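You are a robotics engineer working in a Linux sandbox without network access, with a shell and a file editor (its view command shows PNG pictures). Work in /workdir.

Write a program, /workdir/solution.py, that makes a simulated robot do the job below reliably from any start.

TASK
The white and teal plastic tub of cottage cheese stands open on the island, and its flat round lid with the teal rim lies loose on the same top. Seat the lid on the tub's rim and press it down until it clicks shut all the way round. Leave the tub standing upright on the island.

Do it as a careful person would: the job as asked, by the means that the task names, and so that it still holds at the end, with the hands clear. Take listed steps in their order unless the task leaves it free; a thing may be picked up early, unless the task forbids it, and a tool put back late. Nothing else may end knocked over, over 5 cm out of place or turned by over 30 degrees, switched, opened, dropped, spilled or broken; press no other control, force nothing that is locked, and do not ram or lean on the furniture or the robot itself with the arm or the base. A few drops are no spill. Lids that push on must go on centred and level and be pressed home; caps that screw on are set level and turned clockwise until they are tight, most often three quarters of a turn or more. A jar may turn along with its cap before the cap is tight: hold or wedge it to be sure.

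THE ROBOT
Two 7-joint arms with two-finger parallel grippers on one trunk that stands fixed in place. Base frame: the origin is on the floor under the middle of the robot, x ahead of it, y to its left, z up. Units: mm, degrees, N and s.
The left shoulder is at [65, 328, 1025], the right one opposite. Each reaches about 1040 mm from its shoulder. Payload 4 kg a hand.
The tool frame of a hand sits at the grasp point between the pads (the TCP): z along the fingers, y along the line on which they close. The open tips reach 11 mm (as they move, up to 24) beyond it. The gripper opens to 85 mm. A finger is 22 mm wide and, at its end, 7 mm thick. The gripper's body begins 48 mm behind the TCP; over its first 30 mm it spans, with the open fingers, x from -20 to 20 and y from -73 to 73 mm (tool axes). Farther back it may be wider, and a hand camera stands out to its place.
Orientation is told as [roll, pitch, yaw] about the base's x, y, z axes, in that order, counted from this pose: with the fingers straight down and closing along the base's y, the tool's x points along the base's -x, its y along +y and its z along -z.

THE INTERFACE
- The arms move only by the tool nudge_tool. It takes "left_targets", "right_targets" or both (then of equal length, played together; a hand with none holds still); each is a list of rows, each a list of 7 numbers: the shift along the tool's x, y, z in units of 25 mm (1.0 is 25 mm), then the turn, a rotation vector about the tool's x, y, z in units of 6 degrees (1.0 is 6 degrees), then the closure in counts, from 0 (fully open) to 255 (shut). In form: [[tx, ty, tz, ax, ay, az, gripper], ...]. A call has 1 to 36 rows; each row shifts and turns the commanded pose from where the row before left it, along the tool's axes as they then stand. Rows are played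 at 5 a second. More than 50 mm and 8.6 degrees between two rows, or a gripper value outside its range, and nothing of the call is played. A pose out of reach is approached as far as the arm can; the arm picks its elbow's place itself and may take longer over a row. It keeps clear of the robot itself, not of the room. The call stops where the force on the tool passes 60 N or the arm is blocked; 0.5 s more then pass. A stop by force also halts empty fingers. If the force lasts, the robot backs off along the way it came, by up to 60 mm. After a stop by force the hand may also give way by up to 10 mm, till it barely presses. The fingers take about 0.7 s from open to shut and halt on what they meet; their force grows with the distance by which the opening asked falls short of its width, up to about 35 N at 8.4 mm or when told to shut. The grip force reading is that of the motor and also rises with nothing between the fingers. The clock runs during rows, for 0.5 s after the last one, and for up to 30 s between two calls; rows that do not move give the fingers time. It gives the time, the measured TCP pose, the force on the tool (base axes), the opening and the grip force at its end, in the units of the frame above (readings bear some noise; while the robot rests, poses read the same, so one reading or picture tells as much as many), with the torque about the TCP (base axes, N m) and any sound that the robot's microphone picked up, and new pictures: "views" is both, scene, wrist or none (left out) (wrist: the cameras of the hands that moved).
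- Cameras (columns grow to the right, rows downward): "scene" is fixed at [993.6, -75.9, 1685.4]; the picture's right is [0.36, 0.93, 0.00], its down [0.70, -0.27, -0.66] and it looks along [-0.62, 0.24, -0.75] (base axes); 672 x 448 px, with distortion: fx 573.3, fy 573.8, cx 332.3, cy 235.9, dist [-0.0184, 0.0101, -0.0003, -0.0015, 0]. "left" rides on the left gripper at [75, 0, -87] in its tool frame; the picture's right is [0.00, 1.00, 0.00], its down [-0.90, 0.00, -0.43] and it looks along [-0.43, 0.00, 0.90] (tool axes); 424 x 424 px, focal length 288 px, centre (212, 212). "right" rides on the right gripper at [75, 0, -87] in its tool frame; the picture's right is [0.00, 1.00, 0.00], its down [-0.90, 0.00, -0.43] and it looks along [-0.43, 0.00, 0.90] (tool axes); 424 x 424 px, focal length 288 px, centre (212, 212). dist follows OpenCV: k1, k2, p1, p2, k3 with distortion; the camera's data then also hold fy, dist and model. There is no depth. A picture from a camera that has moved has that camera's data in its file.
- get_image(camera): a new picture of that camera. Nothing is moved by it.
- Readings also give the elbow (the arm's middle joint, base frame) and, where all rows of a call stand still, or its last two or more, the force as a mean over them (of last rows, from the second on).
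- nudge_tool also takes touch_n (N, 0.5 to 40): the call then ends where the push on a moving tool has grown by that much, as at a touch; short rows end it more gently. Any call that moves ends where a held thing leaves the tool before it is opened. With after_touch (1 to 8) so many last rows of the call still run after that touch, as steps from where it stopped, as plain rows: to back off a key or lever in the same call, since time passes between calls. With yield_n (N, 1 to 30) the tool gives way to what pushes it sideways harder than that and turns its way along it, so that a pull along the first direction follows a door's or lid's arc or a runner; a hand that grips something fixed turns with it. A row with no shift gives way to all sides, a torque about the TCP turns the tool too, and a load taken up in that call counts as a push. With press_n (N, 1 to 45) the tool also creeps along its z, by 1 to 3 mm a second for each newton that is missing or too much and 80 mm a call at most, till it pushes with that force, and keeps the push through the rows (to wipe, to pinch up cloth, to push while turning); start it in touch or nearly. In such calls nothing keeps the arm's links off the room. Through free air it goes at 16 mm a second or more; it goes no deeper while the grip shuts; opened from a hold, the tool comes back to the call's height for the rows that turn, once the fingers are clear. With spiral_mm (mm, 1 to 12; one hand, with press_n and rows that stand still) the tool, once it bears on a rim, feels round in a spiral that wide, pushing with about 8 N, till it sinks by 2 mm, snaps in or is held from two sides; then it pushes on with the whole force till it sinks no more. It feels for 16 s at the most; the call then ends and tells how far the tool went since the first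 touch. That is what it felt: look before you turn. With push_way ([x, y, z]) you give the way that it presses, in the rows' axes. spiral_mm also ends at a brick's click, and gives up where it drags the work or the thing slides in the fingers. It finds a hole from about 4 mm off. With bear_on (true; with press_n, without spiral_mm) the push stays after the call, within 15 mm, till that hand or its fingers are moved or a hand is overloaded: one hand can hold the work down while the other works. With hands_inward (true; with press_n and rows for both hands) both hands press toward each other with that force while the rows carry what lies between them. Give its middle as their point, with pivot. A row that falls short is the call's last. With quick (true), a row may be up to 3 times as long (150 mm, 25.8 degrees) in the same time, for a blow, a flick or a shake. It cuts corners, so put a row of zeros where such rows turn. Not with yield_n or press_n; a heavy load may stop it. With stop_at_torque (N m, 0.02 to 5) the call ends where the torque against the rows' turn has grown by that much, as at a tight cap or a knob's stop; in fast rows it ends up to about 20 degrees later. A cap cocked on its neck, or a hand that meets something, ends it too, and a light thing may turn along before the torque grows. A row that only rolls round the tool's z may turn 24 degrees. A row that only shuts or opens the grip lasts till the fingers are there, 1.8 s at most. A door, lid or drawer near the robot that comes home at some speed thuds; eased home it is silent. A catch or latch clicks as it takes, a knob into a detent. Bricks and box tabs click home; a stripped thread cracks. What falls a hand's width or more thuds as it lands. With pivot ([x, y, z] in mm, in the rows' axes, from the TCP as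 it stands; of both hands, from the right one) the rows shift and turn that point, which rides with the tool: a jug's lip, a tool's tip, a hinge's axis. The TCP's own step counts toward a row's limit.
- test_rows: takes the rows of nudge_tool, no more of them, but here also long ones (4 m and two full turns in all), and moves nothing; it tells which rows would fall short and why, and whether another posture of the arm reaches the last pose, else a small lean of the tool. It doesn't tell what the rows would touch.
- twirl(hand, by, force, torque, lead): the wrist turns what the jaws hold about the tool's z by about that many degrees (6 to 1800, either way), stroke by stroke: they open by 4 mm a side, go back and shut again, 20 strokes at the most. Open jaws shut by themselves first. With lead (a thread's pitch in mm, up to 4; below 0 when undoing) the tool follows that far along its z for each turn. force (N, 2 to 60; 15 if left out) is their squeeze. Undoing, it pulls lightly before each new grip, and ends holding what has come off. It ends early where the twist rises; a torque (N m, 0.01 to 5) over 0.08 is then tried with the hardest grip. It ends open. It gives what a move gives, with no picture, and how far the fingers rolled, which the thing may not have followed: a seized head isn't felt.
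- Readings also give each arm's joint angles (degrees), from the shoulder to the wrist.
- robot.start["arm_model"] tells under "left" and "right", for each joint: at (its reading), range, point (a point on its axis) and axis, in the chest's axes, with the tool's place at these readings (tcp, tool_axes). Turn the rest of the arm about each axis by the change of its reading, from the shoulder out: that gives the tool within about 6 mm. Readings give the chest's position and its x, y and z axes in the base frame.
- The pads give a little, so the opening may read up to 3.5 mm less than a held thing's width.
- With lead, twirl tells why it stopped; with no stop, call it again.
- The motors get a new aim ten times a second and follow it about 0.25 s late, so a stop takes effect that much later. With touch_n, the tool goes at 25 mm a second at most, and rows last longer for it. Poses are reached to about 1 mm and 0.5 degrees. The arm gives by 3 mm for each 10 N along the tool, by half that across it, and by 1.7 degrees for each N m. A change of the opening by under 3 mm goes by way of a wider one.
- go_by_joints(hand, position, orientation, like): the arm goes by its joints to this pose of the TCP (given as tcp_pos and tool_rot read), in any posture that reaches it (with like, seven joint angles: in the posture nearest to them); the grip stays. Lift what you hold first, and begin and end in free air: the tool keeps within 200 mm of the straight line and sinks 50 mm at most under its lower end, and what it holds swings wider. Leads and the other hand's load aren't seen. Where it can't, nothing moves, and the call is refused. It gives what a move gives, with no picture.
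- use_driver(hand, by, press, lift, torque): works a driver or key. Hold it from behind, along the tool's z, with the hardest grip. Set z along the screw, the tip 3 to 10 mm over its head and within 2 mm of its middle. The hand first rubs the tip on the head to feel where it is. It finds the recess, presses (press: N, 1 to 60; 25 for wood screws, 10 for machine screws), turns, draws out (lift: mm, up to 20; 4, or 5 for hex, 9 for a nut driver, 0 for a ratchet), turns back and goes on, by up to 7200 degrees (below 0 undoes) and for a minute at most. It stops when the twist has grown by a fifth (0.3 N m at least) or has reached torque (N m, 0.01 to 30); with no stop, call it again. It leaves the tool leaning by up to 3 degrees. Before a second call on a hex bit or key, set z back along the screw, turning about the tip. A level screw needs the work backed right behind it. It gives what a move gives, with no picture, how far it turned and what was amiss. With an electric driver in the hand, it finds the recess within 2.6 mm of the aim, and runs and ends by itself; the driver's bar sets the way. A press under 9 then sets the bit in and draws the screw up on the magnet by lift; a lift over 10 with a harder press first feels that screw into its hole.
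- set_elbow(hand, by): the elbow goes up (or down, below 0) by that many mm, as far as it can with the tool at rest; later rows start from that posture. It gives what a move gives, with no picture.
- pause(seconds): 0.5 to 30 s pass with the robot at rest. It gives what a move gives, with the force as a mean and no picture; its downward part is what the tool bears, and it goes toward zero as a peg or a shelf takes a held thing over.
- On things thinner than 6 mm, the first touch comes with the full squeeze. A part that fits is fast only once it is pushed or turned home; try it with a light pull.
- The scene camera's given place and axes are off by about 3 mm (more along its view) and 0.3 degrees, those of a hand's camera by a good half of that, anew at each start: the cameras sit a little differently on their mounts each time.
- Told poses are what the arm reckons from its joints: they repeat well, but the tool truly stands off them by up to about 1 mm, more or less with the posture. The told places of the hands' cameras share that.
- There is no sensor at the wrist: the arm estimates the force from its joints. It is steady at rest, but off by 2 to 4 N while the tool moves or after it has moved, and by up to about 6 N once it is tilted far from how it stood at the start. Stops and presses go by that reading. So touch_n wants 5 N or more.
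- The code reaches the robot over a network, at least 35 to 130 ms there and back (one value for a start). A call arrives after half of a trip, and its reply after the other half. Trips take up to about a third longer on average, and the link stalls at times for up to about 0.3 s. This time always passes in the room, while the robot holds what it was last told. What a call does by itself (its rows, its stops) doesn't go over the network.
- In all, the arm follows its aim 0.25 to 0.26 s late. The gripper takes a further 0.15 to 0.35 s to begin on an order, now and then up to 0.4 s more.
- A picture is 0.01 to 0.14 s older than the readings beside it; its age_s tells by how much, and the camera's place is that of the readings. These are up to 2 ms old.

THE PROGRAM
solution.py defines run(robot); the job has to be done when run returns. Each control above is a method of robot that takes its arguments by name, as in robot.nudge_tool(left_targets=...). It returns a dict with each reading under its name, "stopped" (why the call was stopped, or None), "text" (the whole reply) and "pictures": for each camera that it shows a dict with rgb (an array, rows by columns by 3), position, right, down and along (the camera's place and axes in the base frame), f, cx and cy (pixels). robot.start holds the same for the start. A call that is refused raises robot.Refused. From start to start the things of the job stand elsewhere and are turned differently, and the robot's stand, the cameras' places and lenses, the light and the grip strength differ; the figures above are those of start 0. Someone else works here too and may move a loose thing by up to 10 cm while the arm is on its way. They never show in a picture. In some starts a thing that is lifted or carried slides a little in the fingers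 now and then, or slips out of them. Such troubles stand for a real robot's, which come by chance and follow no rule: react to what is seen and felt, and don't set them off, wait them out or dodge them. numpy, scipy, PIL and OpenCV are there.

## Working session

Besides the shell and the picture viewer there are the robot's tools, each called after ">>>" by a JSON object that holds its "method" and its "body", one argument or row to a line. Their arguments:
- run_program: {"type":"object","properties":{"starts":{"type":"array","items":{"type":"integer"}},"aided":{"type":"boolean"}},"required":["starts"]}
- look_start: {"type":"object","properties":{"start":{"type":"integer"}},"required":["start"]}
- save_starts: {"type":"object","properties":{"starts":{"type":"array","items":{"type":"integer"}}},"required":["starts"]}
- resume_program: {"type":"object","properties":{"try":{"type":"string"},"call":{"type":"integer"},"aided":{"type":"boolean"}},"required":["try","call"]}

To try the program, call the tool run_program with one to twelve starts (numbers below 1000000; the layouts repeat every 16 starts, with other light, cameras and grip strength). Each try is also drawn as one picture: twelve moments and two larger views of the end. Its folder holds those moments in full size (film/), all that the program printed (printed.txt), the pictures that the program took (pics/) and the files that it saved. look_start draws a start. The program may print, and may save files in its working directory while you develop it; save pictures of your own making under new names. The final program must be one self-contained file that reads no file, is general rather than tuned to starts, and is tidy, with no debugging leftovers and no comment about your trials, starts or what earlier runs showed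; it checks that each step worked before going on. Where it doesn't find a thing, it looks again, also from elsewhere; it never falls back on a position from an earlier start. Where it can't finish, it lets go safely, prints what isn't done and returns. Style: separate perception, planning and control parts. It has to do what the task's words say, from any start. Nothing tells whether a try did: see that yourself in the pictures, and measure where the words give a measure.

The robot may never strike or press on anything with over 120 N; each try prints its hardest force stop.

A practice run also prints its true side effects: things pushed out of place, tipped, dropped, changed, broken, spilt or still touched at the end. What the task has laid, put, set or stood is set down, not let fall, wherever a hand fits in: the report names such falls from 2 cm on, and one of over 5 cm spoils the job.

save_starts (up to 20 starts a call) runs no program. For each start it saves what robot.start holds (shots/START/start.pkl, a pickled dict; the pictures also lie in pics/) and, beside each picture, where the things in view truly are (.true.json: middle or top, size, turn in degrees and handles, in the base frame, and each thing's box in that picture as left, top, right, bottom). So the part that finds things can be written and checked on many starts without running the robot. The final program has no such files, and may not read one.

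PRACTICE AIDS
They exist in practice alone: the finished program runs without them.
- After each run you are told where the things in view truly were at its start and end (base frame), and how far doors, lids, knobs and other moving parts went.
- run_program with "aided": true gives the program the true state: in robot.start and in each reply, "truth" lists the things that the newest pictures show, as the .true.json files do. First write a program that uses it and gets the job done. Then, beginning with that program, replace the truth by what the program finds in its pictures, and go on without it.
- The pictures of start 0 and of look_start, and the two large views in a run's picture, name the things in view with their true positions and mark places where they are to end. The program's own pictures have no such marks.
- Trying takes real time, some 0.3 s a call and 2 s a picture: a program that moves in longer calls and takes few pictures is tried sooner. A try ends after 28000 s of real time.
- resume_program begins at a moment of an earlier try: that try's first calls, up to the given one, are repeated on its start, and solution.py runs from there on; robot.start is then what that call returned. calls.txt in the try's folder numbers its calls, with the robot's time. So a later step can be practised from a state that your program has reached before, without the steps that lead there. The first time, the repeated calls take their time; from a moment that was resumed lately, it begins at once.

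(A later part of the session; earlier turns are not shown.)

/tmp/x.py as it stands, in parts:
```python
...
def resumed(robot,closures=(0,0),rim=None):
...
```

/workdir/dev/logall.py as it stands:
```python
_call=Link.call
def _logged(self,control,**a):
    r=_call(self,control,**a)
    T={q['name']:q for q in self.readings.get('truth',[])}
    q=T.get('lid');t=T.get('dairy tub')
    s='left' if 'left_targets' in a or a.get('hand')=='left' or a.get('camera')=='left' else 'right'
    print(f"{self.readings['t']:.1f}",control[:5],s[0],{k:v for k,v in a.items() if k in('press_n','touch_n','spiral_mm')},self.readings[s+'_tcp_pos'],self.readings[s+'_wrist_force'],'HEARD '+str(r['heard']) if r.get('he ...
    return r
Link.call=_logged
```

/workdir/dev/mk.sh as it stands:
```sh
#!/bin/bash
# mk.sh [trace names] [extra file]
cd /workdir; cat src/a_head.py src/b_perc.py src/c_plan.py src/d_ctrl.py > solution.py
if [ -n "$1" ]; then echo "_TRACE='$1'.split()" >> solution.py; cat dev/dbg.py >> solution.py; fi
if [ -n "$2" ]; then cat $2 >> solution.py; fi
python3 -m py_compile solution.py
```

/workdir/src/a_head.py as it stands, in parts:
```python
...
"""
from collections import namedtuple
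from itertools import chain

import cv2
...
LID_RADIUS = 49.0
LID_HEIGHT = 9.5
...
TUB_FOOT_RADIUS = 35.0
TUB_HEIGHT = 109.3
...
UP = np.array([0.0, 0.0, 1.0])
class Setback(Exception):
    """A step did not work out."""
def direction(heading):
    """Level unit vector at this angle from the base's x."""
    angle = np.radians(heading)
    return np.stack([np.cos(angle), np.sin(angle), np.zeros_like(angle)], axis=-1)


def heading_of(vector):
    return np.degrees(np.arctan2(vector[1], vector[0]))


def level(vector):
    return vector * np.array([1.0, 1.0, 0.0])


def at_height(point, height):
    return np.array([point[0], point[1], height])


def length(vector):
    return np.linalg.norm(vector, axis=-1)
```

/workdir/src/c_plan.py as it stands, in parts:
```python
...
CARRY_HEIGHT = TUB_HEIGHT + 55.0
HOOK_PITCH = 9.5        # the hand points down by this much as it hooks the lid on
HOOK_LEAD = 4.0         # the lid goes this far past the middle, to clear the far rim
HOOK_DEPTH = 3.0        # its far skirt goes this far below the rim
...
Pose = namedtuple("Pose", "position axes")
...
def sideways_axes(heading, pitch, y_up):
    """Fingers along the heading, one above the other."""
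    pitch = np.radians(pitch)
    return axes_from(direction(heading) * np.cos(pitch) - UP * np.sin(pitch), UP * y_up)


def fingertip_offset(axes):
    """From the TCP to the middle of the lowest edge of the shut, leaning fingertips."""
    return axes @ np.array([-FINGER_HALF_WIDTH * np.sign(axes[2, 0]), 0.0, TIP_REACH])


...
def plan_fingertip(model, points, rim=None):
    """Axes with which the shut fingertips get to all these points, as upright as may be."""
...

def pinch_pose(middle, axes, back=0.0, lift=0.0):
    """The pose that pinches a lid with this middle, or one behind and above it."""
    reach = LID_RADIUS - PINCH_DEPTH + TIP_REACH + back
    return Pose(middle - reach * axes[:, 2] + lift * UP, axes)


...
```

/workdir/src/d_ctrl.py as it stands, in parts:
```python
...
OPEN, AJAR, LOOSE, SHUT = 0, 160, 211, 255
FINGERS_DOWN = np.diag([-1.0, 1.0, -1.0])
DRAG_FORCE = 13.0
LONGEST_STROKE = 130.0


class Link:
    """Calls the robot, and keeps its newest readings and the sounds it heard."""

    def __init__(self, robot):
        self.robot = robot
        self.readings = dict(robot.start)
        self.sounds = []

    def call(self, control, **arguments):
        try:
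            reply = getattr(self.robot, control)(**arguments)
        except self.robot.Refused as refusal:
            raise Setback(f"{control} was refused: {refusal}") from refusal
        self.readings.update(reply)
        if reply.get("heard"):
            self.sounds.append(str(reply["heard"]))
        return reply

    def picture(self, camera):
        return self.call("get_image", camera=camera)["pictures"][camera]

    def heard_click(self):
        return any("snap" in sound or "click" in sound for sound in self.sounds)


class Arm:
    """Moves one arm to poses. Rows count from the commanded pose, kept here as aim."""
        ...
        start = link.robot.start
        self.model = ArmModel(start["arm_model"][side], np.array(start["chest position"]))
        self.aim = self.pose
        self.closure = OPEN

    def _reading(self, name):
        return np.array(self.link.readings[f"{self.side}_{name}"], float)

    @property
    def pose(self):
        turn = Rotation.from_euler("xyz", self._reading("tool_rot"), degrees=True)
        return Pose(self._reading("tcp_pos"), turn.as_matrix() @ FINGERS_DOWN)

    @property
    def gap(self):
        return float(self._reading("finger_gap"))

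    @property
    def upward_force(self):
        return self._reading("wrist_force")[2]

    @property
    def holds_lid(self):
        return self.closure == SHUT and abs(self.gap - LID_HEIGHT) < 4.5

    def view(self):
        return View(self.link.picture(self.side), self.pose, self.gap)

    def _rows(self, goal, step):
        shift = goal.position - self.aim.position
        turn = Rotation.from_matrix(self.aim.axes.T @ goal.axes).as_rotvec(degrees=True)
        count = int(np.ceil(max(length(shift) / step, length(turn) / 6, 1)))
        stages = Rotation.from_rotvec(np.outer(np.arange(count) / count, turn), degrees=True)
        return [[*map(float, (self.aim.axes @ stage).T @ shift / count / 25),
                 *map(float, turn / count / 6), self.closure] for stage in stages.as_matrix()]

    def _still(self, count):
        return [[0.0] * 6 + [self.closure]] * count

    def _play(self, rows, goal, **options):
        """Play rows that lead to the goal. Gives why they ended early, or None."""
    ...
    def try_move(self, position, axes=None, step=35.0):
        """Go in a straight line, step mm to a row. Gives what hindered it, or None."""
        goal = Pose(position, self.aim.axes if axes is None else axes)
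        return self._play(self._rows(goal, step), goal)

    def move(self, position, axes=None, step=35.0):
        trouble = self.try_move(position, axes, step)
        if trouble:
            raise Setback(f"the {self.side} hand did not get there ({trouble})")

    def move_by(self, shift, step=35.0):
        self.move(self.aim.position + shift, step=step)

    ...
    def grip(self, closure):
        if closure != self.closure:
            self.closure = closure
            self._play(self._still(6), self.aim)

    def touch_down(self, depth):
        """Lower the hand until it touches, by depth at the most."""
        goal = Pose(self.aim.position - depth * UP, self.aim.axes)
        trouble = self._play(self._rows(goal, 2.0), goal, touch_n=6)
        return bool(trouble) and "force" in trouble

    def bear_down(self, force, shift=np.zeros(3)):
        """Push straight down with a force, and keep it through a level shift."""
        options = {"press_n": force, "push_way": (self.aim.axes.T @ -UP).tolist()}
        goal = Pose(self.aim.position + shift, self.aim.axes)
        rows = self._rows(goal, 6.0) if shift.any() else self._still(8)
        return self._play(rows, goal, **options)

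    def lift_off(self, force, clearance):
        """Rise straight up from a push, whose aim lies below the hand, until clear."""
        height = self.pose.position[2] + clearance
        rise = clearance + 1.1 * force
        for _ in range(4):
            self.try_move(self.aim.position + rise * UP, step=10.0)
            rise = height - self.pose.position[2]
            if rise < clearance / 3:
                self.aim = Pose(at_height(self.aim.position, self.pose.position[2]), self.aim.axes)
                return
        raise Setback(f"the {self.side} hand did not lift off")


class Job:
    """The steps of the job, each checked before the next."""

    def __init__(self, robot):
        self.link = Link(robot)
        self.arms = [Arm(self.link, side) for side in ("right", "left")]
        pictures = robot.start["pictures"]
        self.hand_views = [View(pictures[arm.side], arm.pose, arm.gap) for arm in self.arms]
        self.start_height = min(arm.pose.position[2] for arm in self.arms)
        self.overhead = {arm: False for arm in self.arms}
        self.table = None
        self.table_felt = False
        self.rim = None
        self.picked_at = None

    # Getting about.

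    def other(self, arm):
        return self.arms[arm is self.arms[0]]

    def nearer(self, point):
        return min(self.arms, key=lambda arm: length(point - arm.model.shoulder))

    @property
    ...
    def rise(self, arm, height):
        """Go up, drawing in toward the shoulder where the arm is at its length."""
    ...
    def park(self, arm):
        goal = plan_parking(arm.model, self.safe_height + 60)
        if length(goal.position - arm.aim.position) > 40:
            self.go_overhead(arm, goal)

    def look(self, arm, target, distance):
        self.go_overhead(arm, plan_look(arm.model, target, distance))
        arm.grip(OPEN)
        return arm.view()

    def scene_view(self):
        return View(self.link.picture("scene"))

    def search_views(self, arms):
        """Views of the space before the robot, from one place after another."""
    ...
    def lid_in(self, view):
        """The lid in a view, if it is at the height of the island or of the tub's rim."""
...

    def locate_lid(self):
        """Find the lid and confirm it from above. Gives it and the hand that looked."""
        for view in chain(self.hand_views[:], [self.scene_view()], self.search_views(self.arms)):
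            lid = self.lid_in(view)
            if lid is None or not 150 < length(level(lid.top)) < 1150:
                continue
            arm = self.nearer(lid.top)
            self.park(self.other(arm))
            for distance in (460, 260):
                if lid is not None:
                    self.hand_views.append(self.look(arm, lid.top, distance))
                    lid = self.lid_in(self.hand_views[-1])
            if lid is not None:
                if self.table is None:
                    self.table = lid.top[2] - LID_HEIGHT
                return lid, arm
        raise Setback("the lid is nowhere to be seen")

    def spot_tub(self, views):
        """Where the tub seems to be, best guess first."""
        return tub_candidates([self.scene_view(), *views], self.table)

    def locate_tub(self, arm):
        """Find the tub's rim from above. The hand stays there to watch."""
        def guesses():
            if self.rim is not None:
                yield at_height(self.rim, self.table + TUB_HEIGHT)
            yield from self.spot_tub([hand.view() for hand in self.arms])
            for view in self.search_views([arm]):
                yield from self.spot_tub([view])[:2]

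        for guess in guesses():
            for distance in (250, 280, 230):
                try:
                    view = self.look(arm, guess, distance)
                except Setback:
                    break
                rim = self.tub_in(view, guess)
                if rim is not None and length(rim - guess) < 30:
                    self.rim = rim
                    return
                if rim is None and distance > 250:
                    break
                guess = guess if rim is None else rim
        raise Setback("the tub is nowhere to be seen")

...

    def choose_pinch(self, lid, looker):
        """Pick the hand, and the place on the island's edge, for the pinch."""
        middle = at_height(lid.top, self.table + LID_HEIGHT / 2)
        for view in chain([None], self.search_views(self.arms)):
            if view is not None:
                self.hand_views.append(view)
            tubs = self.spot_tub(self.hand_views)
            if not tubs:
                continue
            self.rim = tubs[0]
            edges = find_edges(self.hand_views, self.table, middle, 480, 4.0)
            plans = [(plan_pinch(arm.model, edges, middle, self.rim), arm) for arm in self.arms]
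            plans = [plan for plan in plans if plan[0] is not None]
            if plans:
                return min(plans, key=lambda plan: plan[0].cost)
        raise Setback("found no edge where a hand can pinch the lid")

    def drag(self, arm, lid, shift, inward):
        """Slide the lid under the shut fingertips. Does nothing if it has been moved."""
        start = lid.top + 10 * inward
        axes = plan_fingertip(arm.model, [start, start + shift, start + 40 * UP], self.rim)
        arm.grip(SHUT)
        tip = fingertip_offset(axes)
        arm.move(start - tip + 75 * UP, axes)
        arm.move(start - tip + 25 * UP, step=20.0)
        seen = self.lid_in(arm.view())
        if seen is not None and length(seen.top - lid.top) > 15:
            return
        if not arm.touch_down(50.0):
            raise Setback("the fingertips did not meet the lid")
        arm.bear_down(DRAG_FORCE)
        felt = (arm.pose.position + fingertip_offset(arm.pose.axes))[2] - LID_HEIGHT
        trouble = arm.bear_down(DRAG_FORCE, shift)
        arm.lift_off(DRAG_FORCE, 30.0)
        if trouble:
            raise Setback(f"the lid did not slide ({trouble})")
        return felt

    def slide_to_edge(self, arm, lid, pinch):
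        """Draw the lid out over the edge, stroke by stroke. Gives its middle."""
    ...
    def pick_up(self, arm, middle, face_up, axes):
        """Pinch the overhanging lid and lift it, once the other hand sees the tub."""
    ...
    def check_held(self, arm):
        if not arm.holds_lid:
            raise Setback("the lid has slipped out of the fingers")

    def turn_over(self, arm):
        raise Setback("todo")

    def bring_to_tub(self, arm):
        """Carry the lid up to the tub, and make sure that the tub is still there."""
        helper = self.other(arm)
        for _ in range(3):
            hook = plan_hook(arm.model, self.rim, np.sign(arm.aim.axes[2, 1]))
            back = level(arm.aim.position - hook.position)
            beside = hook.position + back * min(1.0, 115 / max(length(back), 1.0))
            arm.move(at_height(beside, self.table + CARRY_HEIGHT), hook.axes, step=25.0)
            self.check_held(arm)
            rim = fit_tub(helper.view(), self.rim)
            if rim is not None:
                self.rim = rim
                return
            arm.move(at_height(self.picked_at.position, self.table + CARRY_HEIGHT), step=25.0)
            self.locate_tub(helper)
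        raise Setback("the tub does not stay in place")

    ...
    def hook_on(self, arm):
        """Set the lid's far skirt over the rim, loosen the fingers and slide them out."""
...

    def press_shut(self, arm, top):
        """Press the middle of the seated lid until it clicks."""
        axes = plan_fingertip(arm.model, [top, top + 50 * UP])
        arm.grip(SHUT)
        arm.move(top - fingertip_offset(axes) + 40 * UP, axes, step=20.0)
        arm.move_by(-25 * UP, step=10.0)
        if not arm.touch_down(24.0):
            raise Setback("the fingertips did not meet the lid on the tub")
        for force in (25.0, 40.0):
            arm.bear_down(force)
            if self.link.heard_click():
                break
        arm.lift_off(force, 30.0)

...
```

>>> {"method": "resume_program", "body": {
  "try": "runs/022_start0",
  "call": 85,
  "aided": true
}}

```text
start 0: the program ran to its end; ended at 156 s after 21 calls; force stops 0; side effects: none; picture: runs/026_start0/film.png
truly, at the start (base frame, mm): dairy tub middle [709.0, 247.0, 969.0], turned 84.0 degrees; lid middle [643.0, -64.0, 919.0], turned -45.0 degrees
truly, at the end (base frame, mm): dairy tub middle [709.0, 247.0, 969.0], turned 84.0 degrees; lid middle [709.0, 247.0, 1023.0], turned -50.0 degrees
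47.0], 0) 
140.7 nudge l {} [712.4, 250.6, 1054.5] [2.9, 1.5, 4.0]  ([708.0, 247.0, 1023.0], 0, [1019.0, 1028.0]) ([708.0, 247.0], 0) 
141.5 nudge l {'press_n': 4.0} [711.5, 250.1, 1054.5] [4.2, 2.0, 4.0]  ([708.0, 247.0, 1023.0], 0, [1019.0, 1028.0]) ([708.0, 247.0], 0) 
142.4 nudge l {} [711.3, 250.0, 1054.5] [3.2, 1.5, 3.6]  ([708.0, 247.0, 1023.0], 0, [1019.0, 1028.0]) ([708.0, 247.0], 0) 
143.2 nudge l {'press_n': 4.0} [710.2, 248.9, 1054.8] [3.0, 1.4, 2.4]  ([708.0, 247.0, 1023.0], 0, [1019.0, 1028.0]) ([708.0, 247.0], 0) 
144.2 nudge l {} [710.1, 248.7, 1054.7] [3.0, 1.4, 2.6]  ([708.0, 247.0, 1023.0], 0, [1019.0, 1028.0]) ([708.0, 247.0], 0) 
145.0 nudge l {'press_n': 4.0} [710.2, 248.8, 1054.6] [1.3, 1.2, 3.2]  ([708.0, 247.0, 1023.0], 0, [1019.0, 1028.0]) ([708.0, 247.0], 0) 
146.0 nudge l {} [710.3, 248.8, 1054.6] [1.5, 0.5, 3.4]  ([708.0, 247.0, 1023.0], 0, [1019.0, 1028.0]) ([708.0, 247.0], 0) 
146.8 nudge l {'press_n': 4.0} [711.0, 249.0, 1054.4] [-0.2, -0.7, 4.5]  ([709.0, 247.0, 1023.0], 0, [1019.0, 1028.0]) ([708.0, 247.0], 0) 
147.7 nudge l {} [711.2, 249.0, 1054.5] [0.3, -0.7, 3.1]  ([709.0, 247.0, 1023.0], 0, [1019.0, 1028.0]) ([708.0, 247.0], 0) 
148.5 nudge l {'press_n': 4.0} [711.5, 249.2, 1054.5] [-1.4, -0.9, 4.0]  ([709.0, 247.0, 1023.0], 0, [1019.0, 1028.0]) ([708.0, 247.0], 0) 
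149.5 nudge l {} [711.7, 249.3, 1054.6] [-1.8, -0.9, 4.0]  ([709.0, 247.0, 1023.0], 0, [1019.0, 1028.0]) ([708.0, 247.0], 0) 
150.3 nudge l {'press_n': 4.0} [712.1, 249.9, 1054.4] [-2.4, -2.6, 4.1]  ([710.0, 248.0, 1024.0], 0, [1018.0, 1029.0]) ([709.0, 248.0], 0) 
151.3 nudge l {} [712.1, 250.0, 1054.4] [-2.5, -2.3, 3.7]  ([710.0, 248.0, 1024.0], 0, [1018.0, 1029.0]) ([709.0, 248.0], 0) 
152.1 nudge l {'press_n': 4.0} [713.3, 250.5, 1055.0] [-2.4, -2.1, 5.8]  ([711.0, 248.0, 1024.0], 1, [1018.0, 1029.0]) ([709.0, 248.0], 1) 
153.0 nudge l {} [713.3, 250.5, 1054.9] [-2.2, -2.2, 6.2]  ([711.0, 248.0, 1024.0], 1, [1018.0, 1029.0]) ([709.0, 248.0], 1) 
153.8 nudge l {'press_n': 4.0} [714.3, 251.1, 1055.4] [-2.5, -2.9, 5.4]  ([712.0, 249.0, 1024.0], 2, [1018.0, 1030.0]) ([710.0, 248.0], 2) 
154.8 nudge l {} [714.3, 251.1, 1055.4] [-1.9, -2.7, 4.9]  ([712.0, 249.0, 1024.0], 2, [1018.0, 1030.0]) ([710.0, 248.0], 2) 
156.0 nudge l {} [715.3, 253.4, 1075.0] [0.1, 0.2, -0.4]  ([709.0, 247.0, 1023.0], 0, [1019.0, 1028.0]) ([709.0, 247.0], 0) 
156.0 get_i l {} [715.3, 253.4, 1075.0] [0.1, 0.2, -0.4]  ([709.0, 247.0, 1023.0], 0, [1019.0, 1028.0]) ([709.0, 247.0], 0)
```

```bash
cd /workdir && python3 - <<'E'
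import re
s=open('src/d_ctrl.py').read()

s=s.replace('''DRAG_FORCE = 13.0
LONGEST_STROKE = 130.0
''','''DRAG_FORCE = 13.0       # slides the lid over the island
SEAT_FORCE = 7.0        # slides it on the rim, and does not yet shut it
PRESS_FORCES = (25.0, 38.0)
DRAG_SLACK = 2.5        # the fingertips give by this much before the lid follows
LONGEST_STROKE = 130.0
ATTEMPTS = 6
''')

s=s.replace('''    @property
    def upward_force(self):
        return self._reading("wrist_force")[2]
''','''    @property
    def upward_force(self):
        return self._reading("wrist_force")[2]

    @property
    def wrist_roll(self):
        """The last joint's angle, as a turn about the tool's z."""
        sense = np.sign(self.model.joint_axes[-1] @ self.model.tool.axes[:, 2])
        return sense * self._reading("joint angles")[-1]

    @property
    def fingertip(self):
        position, axes = self.pose
        return position + fingertip_offset(axes)

    @property
    def points_down(self):
        return self.aim.axes[2, 2] < -0.3
''')

old=s[s.index('    def bear_down(self'):s.index('    def lift_off(self')]
s=s.replace(old,'''    def bear_down(self, force, shift=None, **options):
        """Push straight down with a force, and keep it through a level shift."""
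        options.update(press_n=force, push_way=(self.aim.axes.T @ -UP).tolist())
        if shift is None:
            return self._play(self._still(8), self.aim, **options)
        goal = Pose(self.aim.position + shift, self.aim.axes)
        return self._play(self._rows(goal, min(6.0, length(shift) / 4)), goal, **options)

''')

old=s[s.index('class Job:'):s.index('    # Getting about.')]
s=s.replace(old,'''class Job:
    """The steps of the job, each checked before the next."""

    def __init__(self, robot):
        self.link = Link(robot)
        self.arms = [Arm(self.link, side) for side in ("right", "left")]
        self.start_height = min(arm.pose.position[2] for arm in self.arms)
        self.overhead = {arm: False for arm in self.arms}
        self.survey = []        # the wide views of this attempt
        self.table = None       # the height of the island's top
        self.table_felt = False
        self.rim = None         # the middle of the tub's rim
        self.watcher = None     # the hand whose camera placed the rim
        self.picked_at = None   # where the held lid was pinched

''')

old=s[s.index('    def locate_lid(self):'):s.index('    def spot_tub(self')]
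s=s.replace(old,'''    def is_on_tub(self, lid):
        return lid.top[2] > self.table + TUB_HEIGHT / 2

    def locate_lid(self):
        """Find the lid, and confirm it from above."""
        def views():
            yield from self.survey[:]
            yield self.scene_view()
            yield from self.search_views(self.arms)

        self.survey = [arm.view() for arm in self.arms]
        for view in views():
            lid = self.lid_in(view)
            if lid is None or not 150 < length(level(lid.top)) < 1150:
                continue
            arm = self.nearer(lid.top)
            self.park(self.other(arm))
            for distance in (460, 260):
                if lid is not None:
                    self.survey.append(self.look(arm, lid.top, distance))
                    lid = self.lid_in(self.survey[-1])
            if lid is not None:
                if self.table is None:
                    self.table = lid.top[2] - LID_HEIGHT
                return lid
        raise Setback("the lid is nowhere to be seen")

''')
s=s.replace('''                    self.rim = rim
                    return
                if rim is None and distance''','''                    self.rim, self.watcher = rim, arm
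                    return
                if rim is None and distance''')
s=s.replace('def choose_pinch(self, lid, looker):','def choose_pinch(self, lid):').replace('self.hand_views','self.survey')
s=s.replace('''        felt = (arm.pose.position + fingertip_offset(arm.pose.axes))[2] - LID_HEIGHT
        trouble = arm.bear_down(DRAG_FORCE, shift)''','''        felt = arm.fingertip[2] - LID_HEIGHT
        trouble = arm.bear_down(DRAG_FORCE, with_slack(shift))''')
s=s.replace('''class Link:''','''def with_slack(shift):
    return shift * (1 + DRAG_SLACK / length(shift))


class Link:''')

old=s[s.index('    def turn_over(self'):s.index('    def bring_to_tub(self')]
s=s.replace(old,'''    def turn_over(self, arm):
        """Roll the held lid face up, through the middle of the wrist's range."""
        quarter = Rotation.from_euler("z", -np.copysign(90, arm.wrist_roll), degrees=True)
        for _ in range(2):
            arm.move(arm.aim.position, arm.aim.axes @ quarter.as_matrix())
        self.check_held(arm)

''')

s=s[:s.index('    def press_shut(self')]+'''    def lid_on_tub(self):
        """The lid on the rim, from where the rim itself was seen."""
        lid = self.lid_in(self.look(self.watcher, self.rim, 250))
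        if lid is None or not self.is_on_tub(lid) or not lid.face_up:
            raise Setback("the lid does not lie on the tub")
        return lid

    def touch_lid(self, arm, point, axes, clearance):
        """Bring the shut fingertips down on a point of the lid on the tub."""
        arm.move(point - fingertip_offset(axes) + clearance * UP, axes, step=12.0)
        if not arm.touch_down(clearance + 8.0):
            raise Setback("the fingertips did not meet the lid on the tub")

    def reach_over(self, arm, lid):
        """Hold the shut fingertips over the lid on the tub. Gives their axes."""
        axes = plan_fingertip(arm.model, [lid.top + UP * 50, *points_round(lid.top)])
        arm.grip(SHUT)
        arm.move(lid.top - fingertip_offset(axes) + 45 * UP, axes, step=20.0)
        return axes

    def press_shut(self):
        """Slide the lid into its seat and press its middle until it clicks."""
        arm = self.watcher
        for feel_round in (False, False, True, True):
            lid = self.lid_on_tub()
            offset = level(lid.top - self.rim)
            axes = self.reach_over(arm, lid)
            unloaded = arm.upward_force
            self.touch_lid(arm, lid.top - offset * np.clip(1 - 15 / length(offset), 0, 0.5), axes, 20)
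            if 1.0 < length(offset) < LID_RADIUS:
                arm.bear_down(max(SEAT_FORCE + unloaded, 2.0))
                arm.bear_down(max(SEAT_FORCE + unloaded, 2.0), with_slack(-offset))
            if feel_round:
                arm.bear_down(PRESS_FORCES[0], spiral_mm=6)
            for force in PRESS_FORCES:
                arm.bear_down(force)
                if self.link.heard_click():
                    break
            arm.lift_off(force, 30.0)
            if self.link.heard_click():
                return
        raise Setback("the lid did not click")

    def press_round(self):
        """Press the lid all the way round, and feel that it is level."""
        arm, force = self.watcher, PRESS_FORCES[0]
        lid = self.lid_on_tub()
        axes = self.reach_over(arm, lid)
        heights = []
        for point in points_round(lid.top):
            self.touch_lid(arm, point, axes, 12)
            arm.bear_down(force)
            heights.append(arm.fingertip[2])
            arm.lift_off(force, 12.0)
        arm.move_by(30 * UP)
        if np.ptp(heights) > 2.0:
            raise Setback("the lid is not down all the way round")

    # The whole job.

    def carrier(self):
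        return next((arm for arm in self.arms if arm.holds_lid), None)

    def attempt(self):
        """Do what is left of the job, from whatever state things are in."""
        arm = self.carrier()
        if arm is None:
            lid = self.locate_lid()
            if self.watcher is None or not self.is_on_tub(lid):
                pinch, arm = self.choose_pinch(lid)
                self.park(self.other(arm))
                middle, face_up = self.slide_to_edge(arm, lid, pinch)
                self.pick_up(arm, middle, face_up, pinch.axes)
            else:
                self.park(self.other(self.watcher))
        if arm is not None:
            self.bring_to_tub(arm)
            self.hook_on(arm)
        if not self.link.heard_click():
            self.press_shut()
        self.press_round()
        self.lid_on_tub()

    def withdraw(self):
        """Take both hands up and away from whatever they were at."""
        for arm in self.arms:
            if not arm.points_down and not arm.holds_lid:
                arm.grip(AJAR)
                arm.try_move(arm.aim.position - 55 * arm.aim.axes[:, 2], step=10.0)
            if self.table is not None:
                self.rise(arm, self.table + CARRY_HEIGHT + 30)

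    def put_back(self, arm):
        """Lay the held lid down where it was picked up."""
        position, axes = self.picked_at
        axes = sideways_axes(heading_of(axes[:, 2]), 0, np.sign(arm.aim.axes[2, 1]))
        arm.move(at_height(position + 30 * axes[:, 2], self.table + CARRY_HEIGHT), axes)
        arm.move(position + 8 * axes[:, 2] + 20 * UP, step=15.0)
        arm.try_move(position + 8 * axes[:, 2], step=4.0)
        arm.grip(AJAR)


def run(robot):
    job = Job(robot)
    for _ in range(ATTEMPTS):
        try:
            job.attempt()
            print("The lid is shut all round and the tub stands on the island.")
            return
        except Setback as setback:
            print(f"Setback: {setback}.")
        with suppress(Setback):
            job.withdraw()
    with suppress(Setback):
        if job.carrier() is not None:
            job.put_back(job.carrier())
            job.withdraw()
    if job.link.heard_click():
        print("Not done: the lid clicked, but could not be confirmed shut all round.")
    else:
        print("Not done: the lid is not shut on the tub.")
'''
open('src/d_ctrl.py','w').write(s)
h=open('src/a_head.py').read()
h=h.replace('from collections import namedtuple\n','from collections import namedtuple\nfrom contextlib import suppress\n')
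open('src/a_head.py','w').write(h)
p=open('src/c_plan.py').read()
p=p.replace('''def pinch_pose(middle''','''def points_round(middle):
    """Where to press round the lid, close enough in not to tip the tub."""
    return middle + (TUB_FOOT_RADIUS - 11) * direction(np.arange(0.0, 360.0, 90.0))


def pinch_pose(middle''').replace('HOOK_LEAD = 4.0 ','HOOK_LEAD = 3.5 ')
open('src/c_plan.py','w').write(p)
E
cat > dev/dbg.py <<'E'


# ---- dev only ----
np.set_printoptions(precision=1, suppress=True, linewidth=200)
_last={}
_call0=Link.call
def _watch(self,control,**a):
    r=_call0(self,control,**a)
    for q in r.get('truth',[]):
        if q['name'] in('lid','dairy tub'):
            c=np.array(q['centre']);o=_last.get(q['name'])
            if o is not None and q['name']!='lid' and length(c-o['centre'])>6: print('   >> TUB MOVED',o['centre'],c,self.readings['t'])
            _last[q['name']]=q
    if r.get('heard'): print('   heard',r['heard'],r['t'],{k:v for k,v in a.items() if k in('press_n','touch_n','spiral_mm')})
    st=r.get('stopped')
    if st and 'as much as was asked' not in st: print('   stop',r['t'],st[:130])
    for k in r:
        if 'out of reach' in k: print('   reach',r['t'],k[:5],str(r[k])[:120])
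    return r
Link.call=_watch
def _truth(job):
    return ' '.join(f"{k[-3:]}{[int(v) for v in q['centre']]}t{q['tilt']}" for k,q in sorted(_last.items()))
def _wrap(name):
    f=getattr(Job,name)
    def g(self,*a,**k):
        try: r=f(self,*a,**k)
        except Setback as e:
            print('!!',self.link.readings['t'],name,e,_truth(self));raise
        o=r
        if name=='choose_pinch': o=(r[1].side,round(r[0].cost),r[0].spot.round().tolist(),round(heading_of(r[0].axes[:,2])),int(r[0].axes[2,1]))
        if name=='locate_lid': o=(r.top,r.face_up)
        if name=='lid_on_tub': o=r.top-self.rim
        if name=='drag' and r: o=round(r,1)
        if name in('locate_tub','bring_to_tub'): o=self.rim
        if name=='hook_on': o=self.other(self.watcher)._reading('joint angles').round()
        print(f"{self.link.readings['t']:.0f}",name,o,_truth(self));return r
    setattr(Job,name,g)
for _n in _TRACE: _wrap(_n)
E
echo 'locate_lid choose_pinch drag slide_to_edge locate_tub pick_up bring_to_tub label_error hook_on lid_on_tub press_shut press_round' > dev/trace; dev/mk.sh "$(cat dev/trace)"
```

```text
(no output)
```

>>> {"method": "run_program", "body": {
  "starts": [0,1,2,8],
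  "aided": true
}}

```text
start 0: the program ran to its end; ended at 158 s after 88 calls; force stops 0; side effects: none; picture: runs/027_start0/film.png
truly, at the start (base frame, mm): dairy tub middle [709.0, 247.0, 969.0], turned 84.0 degrees; lid middle [643.0, -64.0, 919.0], turned -45.0 degrees
truly, at the end (base frame, mm): dairy tub middle [709.0, 247.0, 969.0], turned 84.0 degrees; lid middle [709.0, 247.0, 1022.0], turned -51.0 degrees
truly, parts that move: island cupboard right door turns from 0 (shut) to 95 (open) degrees: 0 at the start, 0 to 0 on the way, 0 at the end
17 locate_lid (array([645.9, -65.2, 925.6]), True) tub[709, 247, 969]t0 lid[643, -64, 919]t0
17 choose_pinch ('right', 78, [628.0, -141.0, 921.0], 45, 1) tub[709, 247, 969]t0 lid[643, -64, 919]t0
35 drag 914.0 tub[709, 247, 969]t0 lid[631, -127, 919]t0
54 drag 914.0 tub[709, 247, 969]t0 lid[628, -135, 919]t0
58 slide_to_edge (array([ 629.9, -136.4,  918.8]), True) tub[709, 247, 969]t0 lid[628, -135, 919]t0
74 locate_tub [ 707.9  250.2 1023.3] tub[709, 247, 969]t0 lid[628, -135, 919]t0
84 pick_up None tub[709, 247, 969]t0 lid[656, -107, 1078]t1
87 bring_to_tub [ 707.9  250.3 1023.3] tub[709, 247, 969]t0 lid[692, 140, 1069]t10
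89 label_error [  3.   -4.3 -17.7] tub[709, 247, 969]t0 lid[708, 254, 1060]t10
91 label_error [-0.5 -0.   0.7] tub[709, 247, 969]t0 lid[711, 250, 1042]t10
100 hook_on [ 36.  37.  -7. 108.   0. -45.  94.] tub[709, 248, 969]t0 lid[708, 247, 1023]t0
101 lid_on_tub [ 0.4 -0.5  4.5] tub[709, 248, 969]t0 lid[708, 247, 1023]t0
   heard snap 112.3 {'press_n': 25.0}
114 press_shut None tub[709, 248, 969]t0 lid[709, 248, 1022]t0
118 lid_on_tub [ 0.4 -0.1  4.5] tub[709, 248, 969]t0 lid[709, 248, 1022]t0
153 press_round None tub[709, 247, 969]t0 lid[709, 247, 1022]t0
158 lid_on_tub [ 0.7 -0.1  4.5] tub[709, 247, 969]t0 lid[709, 247, 1022]t0
The lid is shut all round and the tub stands on the island.

start 1: the program ran to its end; ended at 152 s after 89 calls; force stops 0; side effects: none; picture: runs/027_start1/film.png
truly, at the start (base frame, mm): dairy tub middle [498.0, 258.0, 969.0], turned -131.0 degrees; lid middle [679.0, -99.0, 919.0], turned -45.0 degrees
truly, at the end (base frame, mm): dairy tub middle [498.0, 258.0, 969.0], turned -131.0 degrees; lid middle [498.0, 258.0, 1022.0], turned -37.0 degrees
truly, parts that move: island cupboard right door turns from 0 (shut) to 95 (open) degrees: 0 at the start, 0 to 0 on the way, 0 at the end
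18 locate_lid (array([ 678.6, -101.2,  916.8]), True) tub[498, 258, 969]t0 lid[679, -99, 919]t0
18 choose_pinch ('right', 64, [633.0, -147.0, 912.0], 45, 1) tub[498, 258, 969]t0 lid[679, -99, 919]t0
34 drag 913.1 tub[498, 258, 969]t0 lid[642, -135, 919]t0
52 drag 913.0 tub[498, 258, 969]t0 lid[636, -142, 919]t0
56 slide_to_edge (array([ 635.3, -144.2,  917.8]), True) tub[498, 258, 969]t0 lid[636, -142, 919]t0
71 locate_tub [ 498.6  259.8 1022.4] tub[498, 258, 969]t0 lid[636, -142, 919]t0
81 pick_up None tub[498, 258, 969]t0 lid[664, -114, 1077]t2
84 bring_to_tub [ 498.6  259.8 1022.4] tub[498, 258, 969]t0 lid[545, 159, 1069]t11
86 label_error [ -1.7  -4.5 -17.3] tub[498, 258, 969]t0 lid[501, 265, 1060]t11
88 label_error [0.1 0.  0.7] tub[498, 258, 969]t0 lid[500, 261, 1042]t11
97 hook_on [ 40.  28. -16. 133.  -2. -60.  98.] tub[498, 258, 969]t0 lid[498, 258, 1023]t0
98 lid_on_tub [ 0.5 -0.1  4.5] tub[498, 258, 969]t0 lid[498, 258, 1023]t0
   heard snap 108.6 {'press_n': 25.0}
110 press_shut None tub[498, 258, 969]t0 lid[498, 258, 1022]t0
114 lid_on_tub [ 0.6 -0.   4.5] tub[498, 258, 969]t0 lid[498, 258, 1022]t0
148 press_round None tub[498, 258, 969]t0 lid[498, 258, 1022]t0
152 lid_on_tub [ 0.8 -0.   4.5] tub[498, 258, 969]t0 lid[498, 258, 1022]t0
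The lid is shut all round and the tub stands on the island.

start 2: the program ran to its end; ended at 158 s after 92 calls; force stops 0; side effects: none; picture: runs/027_start2/film.png
truly, at the start (base frame, mm): dairy tub middle [479.0, 175.0, 969.0], turned 15.0 degrees; lid middle [643.0, -63.0, 919.0], turned -45.0 degrees
truly, at the end (base frame, mm): dairy tub middle [479.0, 175.0, 969.0], turned 15.0 degrees; lid middle [479.0, 175.0, 1022.0], turned -20.0 degrees
truly, parts that move: island cupboard right door turns from 0 (shut) to 95 (open) degrees: 0 at the start, 0 to 0 on the way, 0 at the end
18 locate_lid (array([642.7, -61.1, 922.9]), True) tub[479, 175, 969]t0 lid[643, -63, 919]t0
18 choose_pinch ('right', 78, [624.0, -137.0, 918.0], 45, 1) tub[479, 175, 969]t0 lid[643, -63, 919]t0
35 drag 913.4 tub[479, 175, 969]t0 lid[630, -126, 919]t0
54 drag 913.6 tub[479, 175, 969]t0 lid[627, -135, 919]t0
58 slide_to_edge (array([ 627.1, -132.4,  918.2]), True) tub[479, 175, 969]t0 lid[627, -135, 919]t0
74 locate_tub [ 479.4  173.2 1022.7] tub[479, 175, 969]t0 lid[627, -135, 919]t0
84 pick_up None tub[479, 175, 969]t0 lid[655, -106, 1077]t2
86 bring_to_tub [ 479.4  173.3 1022.7] tub[479, 175, 969]t0 lid[538, 74, 1067]t12
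88 label_error [ -1.    4.6 -16.8] tub[479, 175, 969]t0 lid[481, 174, 1058]t12
90 label_error [-0.4  0.   1. ] tub[479, 175, 969]t0 lid[480, 178, 1040]t12
100 hook_on [  8.  27. -15. 134.  54. -63.  79.] tub[479, 175, 969]t0 lid[480, 179, 1026]t7
101 lid_on_tub [1.7 3.6 4.5] tub[479, 175, 969]t0 lid[480, 179, 1026]t7
   heard snap 115.5 {'press_n': 25.0}
117 press_shut None tub[479, 175, 969]t0 lid[479, 175, 1022]t0
121 lid_on_tub [ 0.5 -0.1  4.5] tub[479, 175, 969]t0 lid[479, 175, 1022]t0
154 press_round None tub[479, 175, 969]t0 lid[479, 175, 1022]t0
158 lid_on_tub [ 0.5 -0.5  4.5] tub[479, 175, 969]t0 lid[479, 175, 1022]t0
The lid is shut all round and the tub stands on the island.

start 8: the program ran to its end; ended at 327 s after 176 calls; force stops 0; side effects: none; picture: runs/027_start8/film.png
truly, at the start (base frame, mm): dairy tub middle [701.0, -67.0, 969.0], turned 176.0 degrees; lid middle [410.0, 50.0, 919.0], turned -90.0 degrees
truly, at the end (base frame, mm): dairy tub middle [701.0, -67.0, 969.0], turned 176.0 degrees; lid middle [701.0, -67.0, 1023.0], turned -138.0 degrees
up None tub[701, -67, 969]t0 lid[464, -193, 1077]t2
140 bring_to_tub [ 700.   -67.7 1022.8] tub[701, -67, 969]t0 lid[613, -135, 1066]t13
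143 label_error [ -1.5  -0.  -16.9] tub[701, -67, 969]t0 lid[705, -65, 1057]t13
144 label_error [ 0.5  0.9 -0.6] tub[701, -67, 969]t0 lid[704, -66, 1040]t13
145 label_error [-0.3 -0.3  0.2] tub[701, -67, 969]t0 lid[704, -65, 1040]t13
156 hook_on [ -4.  26. -14. 137.  26. -62.  88.] tub[701, -67, 969]t0 lid[701, -67, 1023]t0
157 lid_on_tub [-0.2 -1.   4.5] tub[701, -67, 969]t0 lid[701, -67, 1023]t0
!! 165.4 press_shut the fingertips did not meet the lid on the tub tub[701, -67, 969]t0 lid[701, -67, 1023]t0
Setback: the fingertips did not meet the lid on the tub.
189 locate_lid (array([ 699.3,  -69.5, 1027.3]), True) tub[701, -67, 969]t0 lid[701, -67, 1023]t0
199 lid_on_tub [-0.4 -0.4  4.5] tub[701, -67, 969]t0 lid[701, -67, 1023]t0
!! 207.5 press_shut the fingertips did not meet the lid on the tub tub[701, -67, 969]t0 lid[701, -67, 1023]t0
Setback: the fingertips did not meet the lid on the tub.
218 locate_lid (array([ 698.8,  -69.3, 1027.3]), True) tub[701, -67, 969]t0 lid[701, -67, 1023]t0
229 lid_on_tub [-0.2 -0.3  4.5] tub[701, -67, 969]t0 lid[701, -67, 1023]t0
!! 237.4 press_shut the fingertips did not meet the lid on the tub tub[701, -67, 969]t0 lid[701, -67, 1023]t0
Setback: the fingertips did not meet the lid on the tub.
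248 locate_lid (array([ 699. ,  -69.1, 1027.3]), True) tub[701, -67, 969]t0 lid[701, -67, 1023]t0
258 lid_on_tub [-0.3 -0.4  4.5] tub[701, -67, 969]t0 lid[701, -67, 1023]t0
!! 266.4 press_shut the fingertips did not meet the lid on the tub tub[701, -67, 969]t0 lid[701, -67, 1023]t0
Setback: the fingertips did not meet the lid on the tub.
   heard snap 267.3 {}
278 locate_lid (array([ 699.2,  -69.4, 1027.3]), True) tub[701, -67, 969]t0 lid[701, -67, 1023]t0
287 lid_on_tub [-0.1 -0.4  4.5] tub[701, -67, 969]t0 lid[701, -67, 1023]t0
!! 295.7 press_round the fingertips did not meet the lid on the tub tub[701, -67, 969]t0 lid[701, -67, 1023]t0
Setback: the fingertips did not meet the lid on the tub.
306 locate_lid (array([ 699.3,  -69.6, 1027.3]), True) tub[701, -67, 969]t0 lid[701, -67, 1023]t0
318 lid_on_tub [-0.2 -0.3  4.5] tub[701, -67, 969]t0 lid[701, -67, 1023]t0
!! 325.6 press_round the fingertips did not meet the lid on the tub tub[701, -67, 969]t0 lid[701, -67, 1023]t0
Setback: the fingertips did not meet the lid on the tub.
Not done: the lid clicked, but could not be confirmed shut all round.
```

```bash
cd /workdir && head -20 runs/027_start8/printed.txt; awk '$2>150 && $2<170' runs/027_start8/calls.txt;  awk '$2>255 && $2<270' runs/027_start8/calls.txt; ls runs/027_start8/pics | grep png | tr '\n' ' '
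```

```text
17 locate_lid (array([408.6,  48.9, 923.4]), True) tub[701, -67, 969]t0 lid[410, 50, 919]t0
17 choose_pinch ('right', 392, [450.0, -234.0, 919.0], 75, 1) tub[701, -67, 969]t0 lid[410, 50, 919]t0
45 drag 913.5 tub[701, -67, 969]t0 lid[430, -63, 919]t0
66 drag 913.6 tub[701, -67, 969]t0 lid[445, -149, 919]t0
85 drag 913.6 tub[701, -67, 969]t0 lid[455, -222, 919]t0
104 drag 913.4 tub[701, -67, 969]t0 lid[454, -231, 919]t0
108 slide_to_edge (array([ 452.3, -233.4,  918.3]), True) tub[701, -67, 969]t0 lid[454, -231, 919]t0
128 locate_tub [ 699.6  -68.3 1022.8] tub[701, -67, 969]t0 lid[454, -231, 919]t0
138 pick_up None tub[701, -67, 969]t0 lid[464, -193, 1077]t2
140 bring_to_tub [ 700.   -67.7 1022.8] tub[701, -67, 969]t0 lid[613, -135, 1066]t13
143 label_error [ -1.5  -0.  -16.9] tub[701, -67, 969]t0 lid[705, -65, 1057]t13
144 label_error [ 0.5  0.9 -0.6] tub[701, -67, 969]t0 lid[704, -66, 1040]t13
145 label_error [-0.3 -0.3  0.2] tub[701, -67, 969]t0 lid[704, -65, 1040]t13
156 hook_on [ -4.  26. -14. 137.  26. -62.  88.] tub[701, -67, 969]t0 lid[701, -67, 1023]t0
157 lid_on_tub [-0.2 -1.   4.5] tub[701, -67, 969]t0 lid[701, -67, 1023]t0
!! 165.4 press_shut the fingertips did not meet the lid on the tub tub[701, -67, 969]t0 lid[701, -67, 1023]t0
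Setback: the fingertips did not meet the lid on the tub.
189 locate_lid (array([ 699.3,  -69.5, 1027.3]), True) tub[701, -67, 969]t0 lid[701, -67, 1023]t0
199 lid_on_tub [-0.4 -0.4  4.5] tub[701, -67, 969]t0 lid[701, -67, 1023]t0
!! 207.5 press_shut the fingertips did not meet the lid on the tub tub[701, -67, 969]t0 lid[701, -67, 1023]t0
81 151.0 s nudge_tool
82 154.8 s nudge_tool
83 155.9 s nudge_tool
84 156.7 s nudge_tool
85 156.7 s get_image
86 159.5 s nudge_tool
87 160.9 s nudge_tool
88 162.0 s nudge_tool
89 165.4 s nudge_tool
90 167.7 s nudge_tool
91 169.5 s nudge_tool
136 255.2 s nudge_tool
137 257.8 s nudge_tool
138 257.9 s get_image
139 260.4 s nudge_tool
140 261.8 s nudge_tool
141 263.0 s nudge_tool
142 266.4 s nudge_tool
143 267.3 s nudge_tool
144 267.4 s get_image
145 267.5 s get_image
000_left.png 000_right.png 000_scene.png 001_right.png 002_left.png 007_left.png 009_left.png 010_scene.png 014_right.png 019_right.png 029_right.png 034_right.png 043_right.png 048_right.png 058_right.png 063_right.png 072_right.png 080_left.png 081_right.png 090_left.png 093_left.png 095_left.png 097_left.png 107_left.png 118_right.png 119_left.png 125_right.png 127_right.png 132_left.png 139_right.png 140_left.png 143_right.png 145_right.png 150_left.png 157_right.png 158_left.png 162_right.png 164_right.png 168_left.png 175_right.png 176_left.png 180_right.png 182_right.png 186_left.png 193_right.png 194_left.png 195_scene.png 198_right.png 200_right.png 205_left.png 
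```

View /workdir/runs/027_start8/film.png

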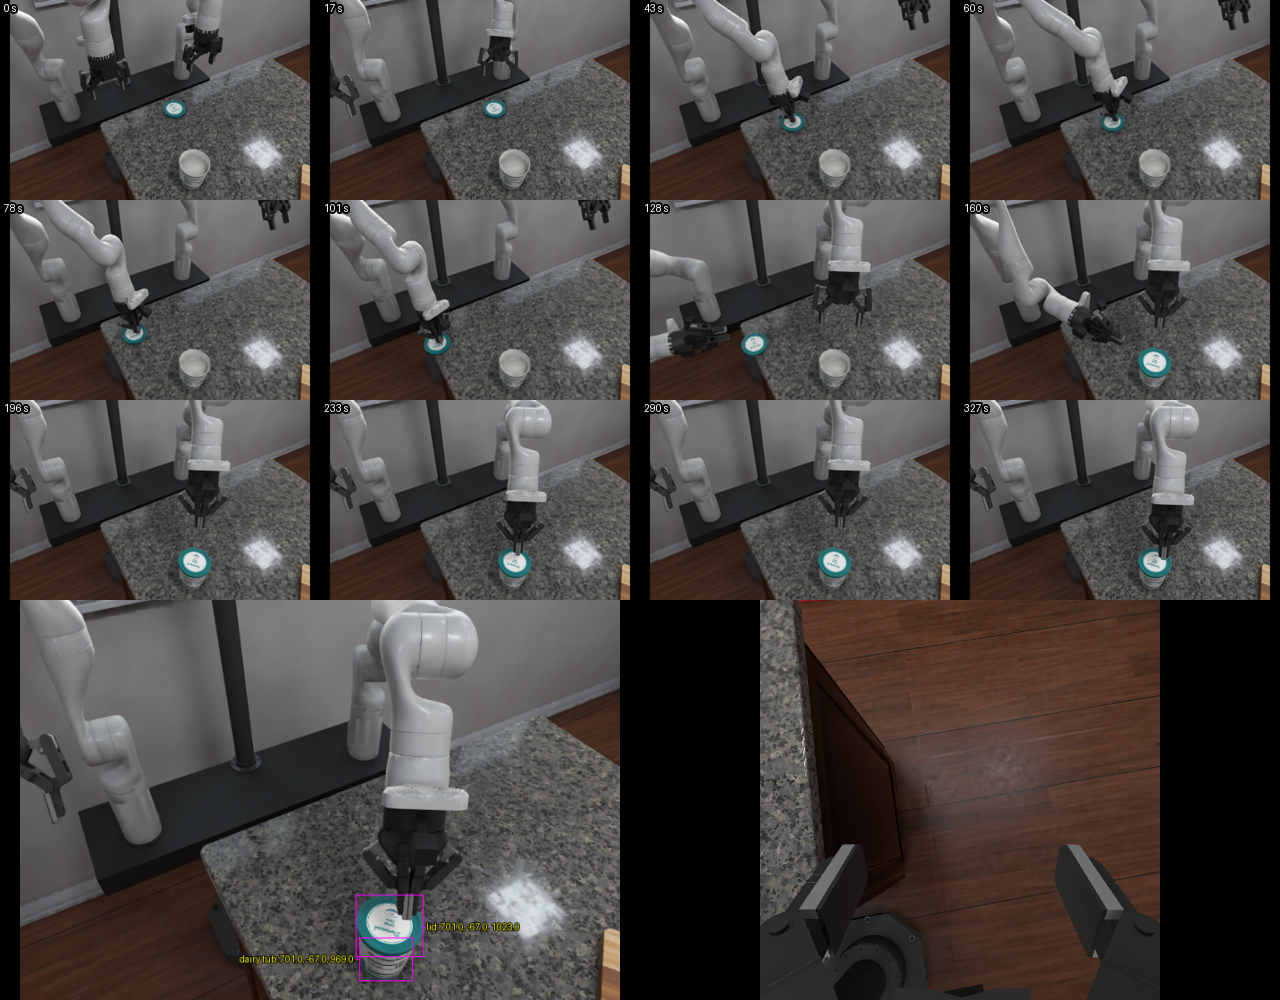

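```bash
cd /workdir && cat > dev/x10.py <<'E'
def run(robot):
    job=resumed(robot,(LOOSE,SHUT),[700,-67.7,1022.8]);arm,helper=job.arms
    print(robot.start['text'][:420])
    print('tip',helper.fingertip,helper.pose.axes[:,2])
    goal=Pose(helper.aim.position-28*UP,helper.aim.axes)
    r=job.link.call('nudge_tool',left_targets=helper._rows(goal,2.0),touch_n=6,views='wrist')
    print(r['text'][:330],r['stopped'],helper.fingertip)
    r=job.link.call('pause',seconds=1);print(r.get('left_mean force'),helper.fingertip)
E
cat dev/resume.py dev/logall.py dev/x10.py > /tmp/x.py; dev/mk.sh "hook_on" /tmp/x.py
```

```text
(no output)
```

>>> {"method": "resume_program", "body": {
  "try": "runs/027_start8",
  "call": 88,
  "aided": true
}}

```text
start 8: the program ran to its end; ended at 167 s after 2 calls; force stops 0; side effects: yoghurt tub/cap is still touched; picture: runs/028_start8/film.png
truly, at the start (base frame, mm): dairy tub middle [701.0, -67.0, 969.0], turned 176.0 degrees; lid middle [410.0, 50.0, 919.0], turned -90.0 degrees
truly, at the end (base frame, mm): dairy tub middle [701.0, -67.0, 969.0], turned 176.0 degrees; lid middle [701.0, -67.0, 1023.0], turned -138.0 degrees
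t: 162.0
left_tcp_pos: [697.9, -66.8, 1075.4]
left_tool_rot: [-0.2, 30.5, 147.4]
left_wrist_force: [2.2, 2.4, -1.4]
left_ft_torque: [-0.25, 0.27, -0.05]
left_finger_gap: 0.0
left_grip_force: 35.2
left_joint angles: [29.0, 42.0, -6.8, 47.5, 5.7, 60.2, -1.8]
left_elbow: [308.0, 199.2, 1337.9]
right_tcp_pos: [591.2, -135.1, 1055.6]
right_tool_rot: [80.6, 0.1, -57.7]
right_wrist_force: [-0.1, 0.9, -1.0]
right_ft_torque: 
tip [ 700.2  -68.2 1049.1] [ 0.4 -0.3 -0.9]
165.4 nudge l {'touch_n': 6} [698.2, -66.9, 1054.0] [0.5, 3.7, 2.0]  ([701.0, -67.0, 1023.0], 0, [1019.0, 1028.0]) ([701.0, -67.0], 0) 
t: 165.4
left_tcp_pos: [698.2, -66.9, 1054.0]
left_tool_rot: [-0.2, 30.9, 147.4]
left_wrist_force: [0.5, 3.7, 2.0]
left_ft_torque: [-0.37, 0.08, -0.11]
left_finger_gap: 0.0
left_grip_force: 33.7
left_joint angles: [28.9, 41.9, -6.8, 51.9, 5.8, 55.6, -2.0]
left_elbow: [308.0, 199.0, 1339.0]
right_tcp_pos: [591.1, -135.1, 1055.7]
 None [ 700.7  -68.4 1027.8]
166.9 pause r {} [591.1, -135.1, 1055.7] [0.3, 1.3, -1.9]  ([701.0, -67.0, 1023.0], 0, [1019.0, 1028.0]) ([701.0, -67.0], 0) 
[0.57, 3.61, 2.01] [ 700.8  -68.4 1027.8]
```

```bash
cd /workdir && cat > dev/x11.py <<'E'
def run(robot):
    job=resumed(robot,(LOOSE,SHUT),[708.1,250.6,1023.3]);arm,helper=job.arms
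    for f in (5,7,9,10,11,12,13):
        helper.bear_down(f,views='wrist')
        helper.lift_off(f,6.);helper.view()
        if job.link.sounds:break
        helper.bear_down(3.)
    for f in (5,20,40):
        helper.bear_down(f,views='wrist')
E
cat dev/resume.py dev/logall.py dev/x11.py > /tmp/x.py; dev/mk.sh "hook_on" /tmp/x.py
```

```text
(no output)
```

>>> {"method": "resume_program", "body": {
  "try": "runs/022_start0",
  "call": 85,
  "aided": true
}}

```text
start 0: the program ran to its end; ended at 147 s after 6 calls; force stops 0; side effects: yoghurt tub/cap is still touched; picture: runs/029_start0/film.png
truly, at the start (base frame, mm): dairy tub middle [709.0, 247.0, 969.0], turned 84.0 degrees; lid middle [643.0, -64.0, 919.0], turned -45.0 degrees
truly, at the end (base frame, mm): dairy tub middle [709.0, 247.0, 969.0], turned 84.0 degrees; lid middle [708.0, 247.0, 1023.0], turned -50.0 degrees
138.9 nudge l {'press_n': 5} [712.7, 250.6, 1054.4] [0.2, -0.9, 4.3]  ([708.0, 247.0, 1023.0], 0, [1019.0, 1028.0]) ([708.0, 247.0], 0) 
   heard snap 139.9 {}
139.9 nudge l {} [712.3, 250.3, 1061.6] [1.6, -0.1, 0.3] HEARD snap ([708.0, 247.0, 1023.0], 0, [1019.0, 1028.0]) ([708.0, 247.0], 0) 
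139.9 get_i l {} [712.3, 250.3, 1061.6] [1.6, -0.1, 0.3]  ([708.0, 247.0, 1023.0], 0, [1019.0, 1028.0]) ([708.0, 247.0], 0) 
142.2 nudge l {'press_n': 5} [712.6, 250.2, 1054.6] [0.2, -0.5, 4.8]  ([708.0, 247.0, 1023.0], 0, [1019.0, 1028.0]) ([708.0, 247.0], 0) 
144.4 nudge l {'press_n': 20} [712.4, 250.2, 1054.3] [-2.8, -0.2, 20.0]  ([708.0, 247.0, 1023.0], 0, [1019.0, 1028.0]) ([709.0, 247.0], 0) 
146.6 nudge l {'press_n': 40} [712.2, 250.2, 1054.1] [-7.7, -1.5, 41.0]  ([708.0, 247.0, 1023.0], 0, [1019.0, 1028.0]) ([709.0, 247.0], 0)
```

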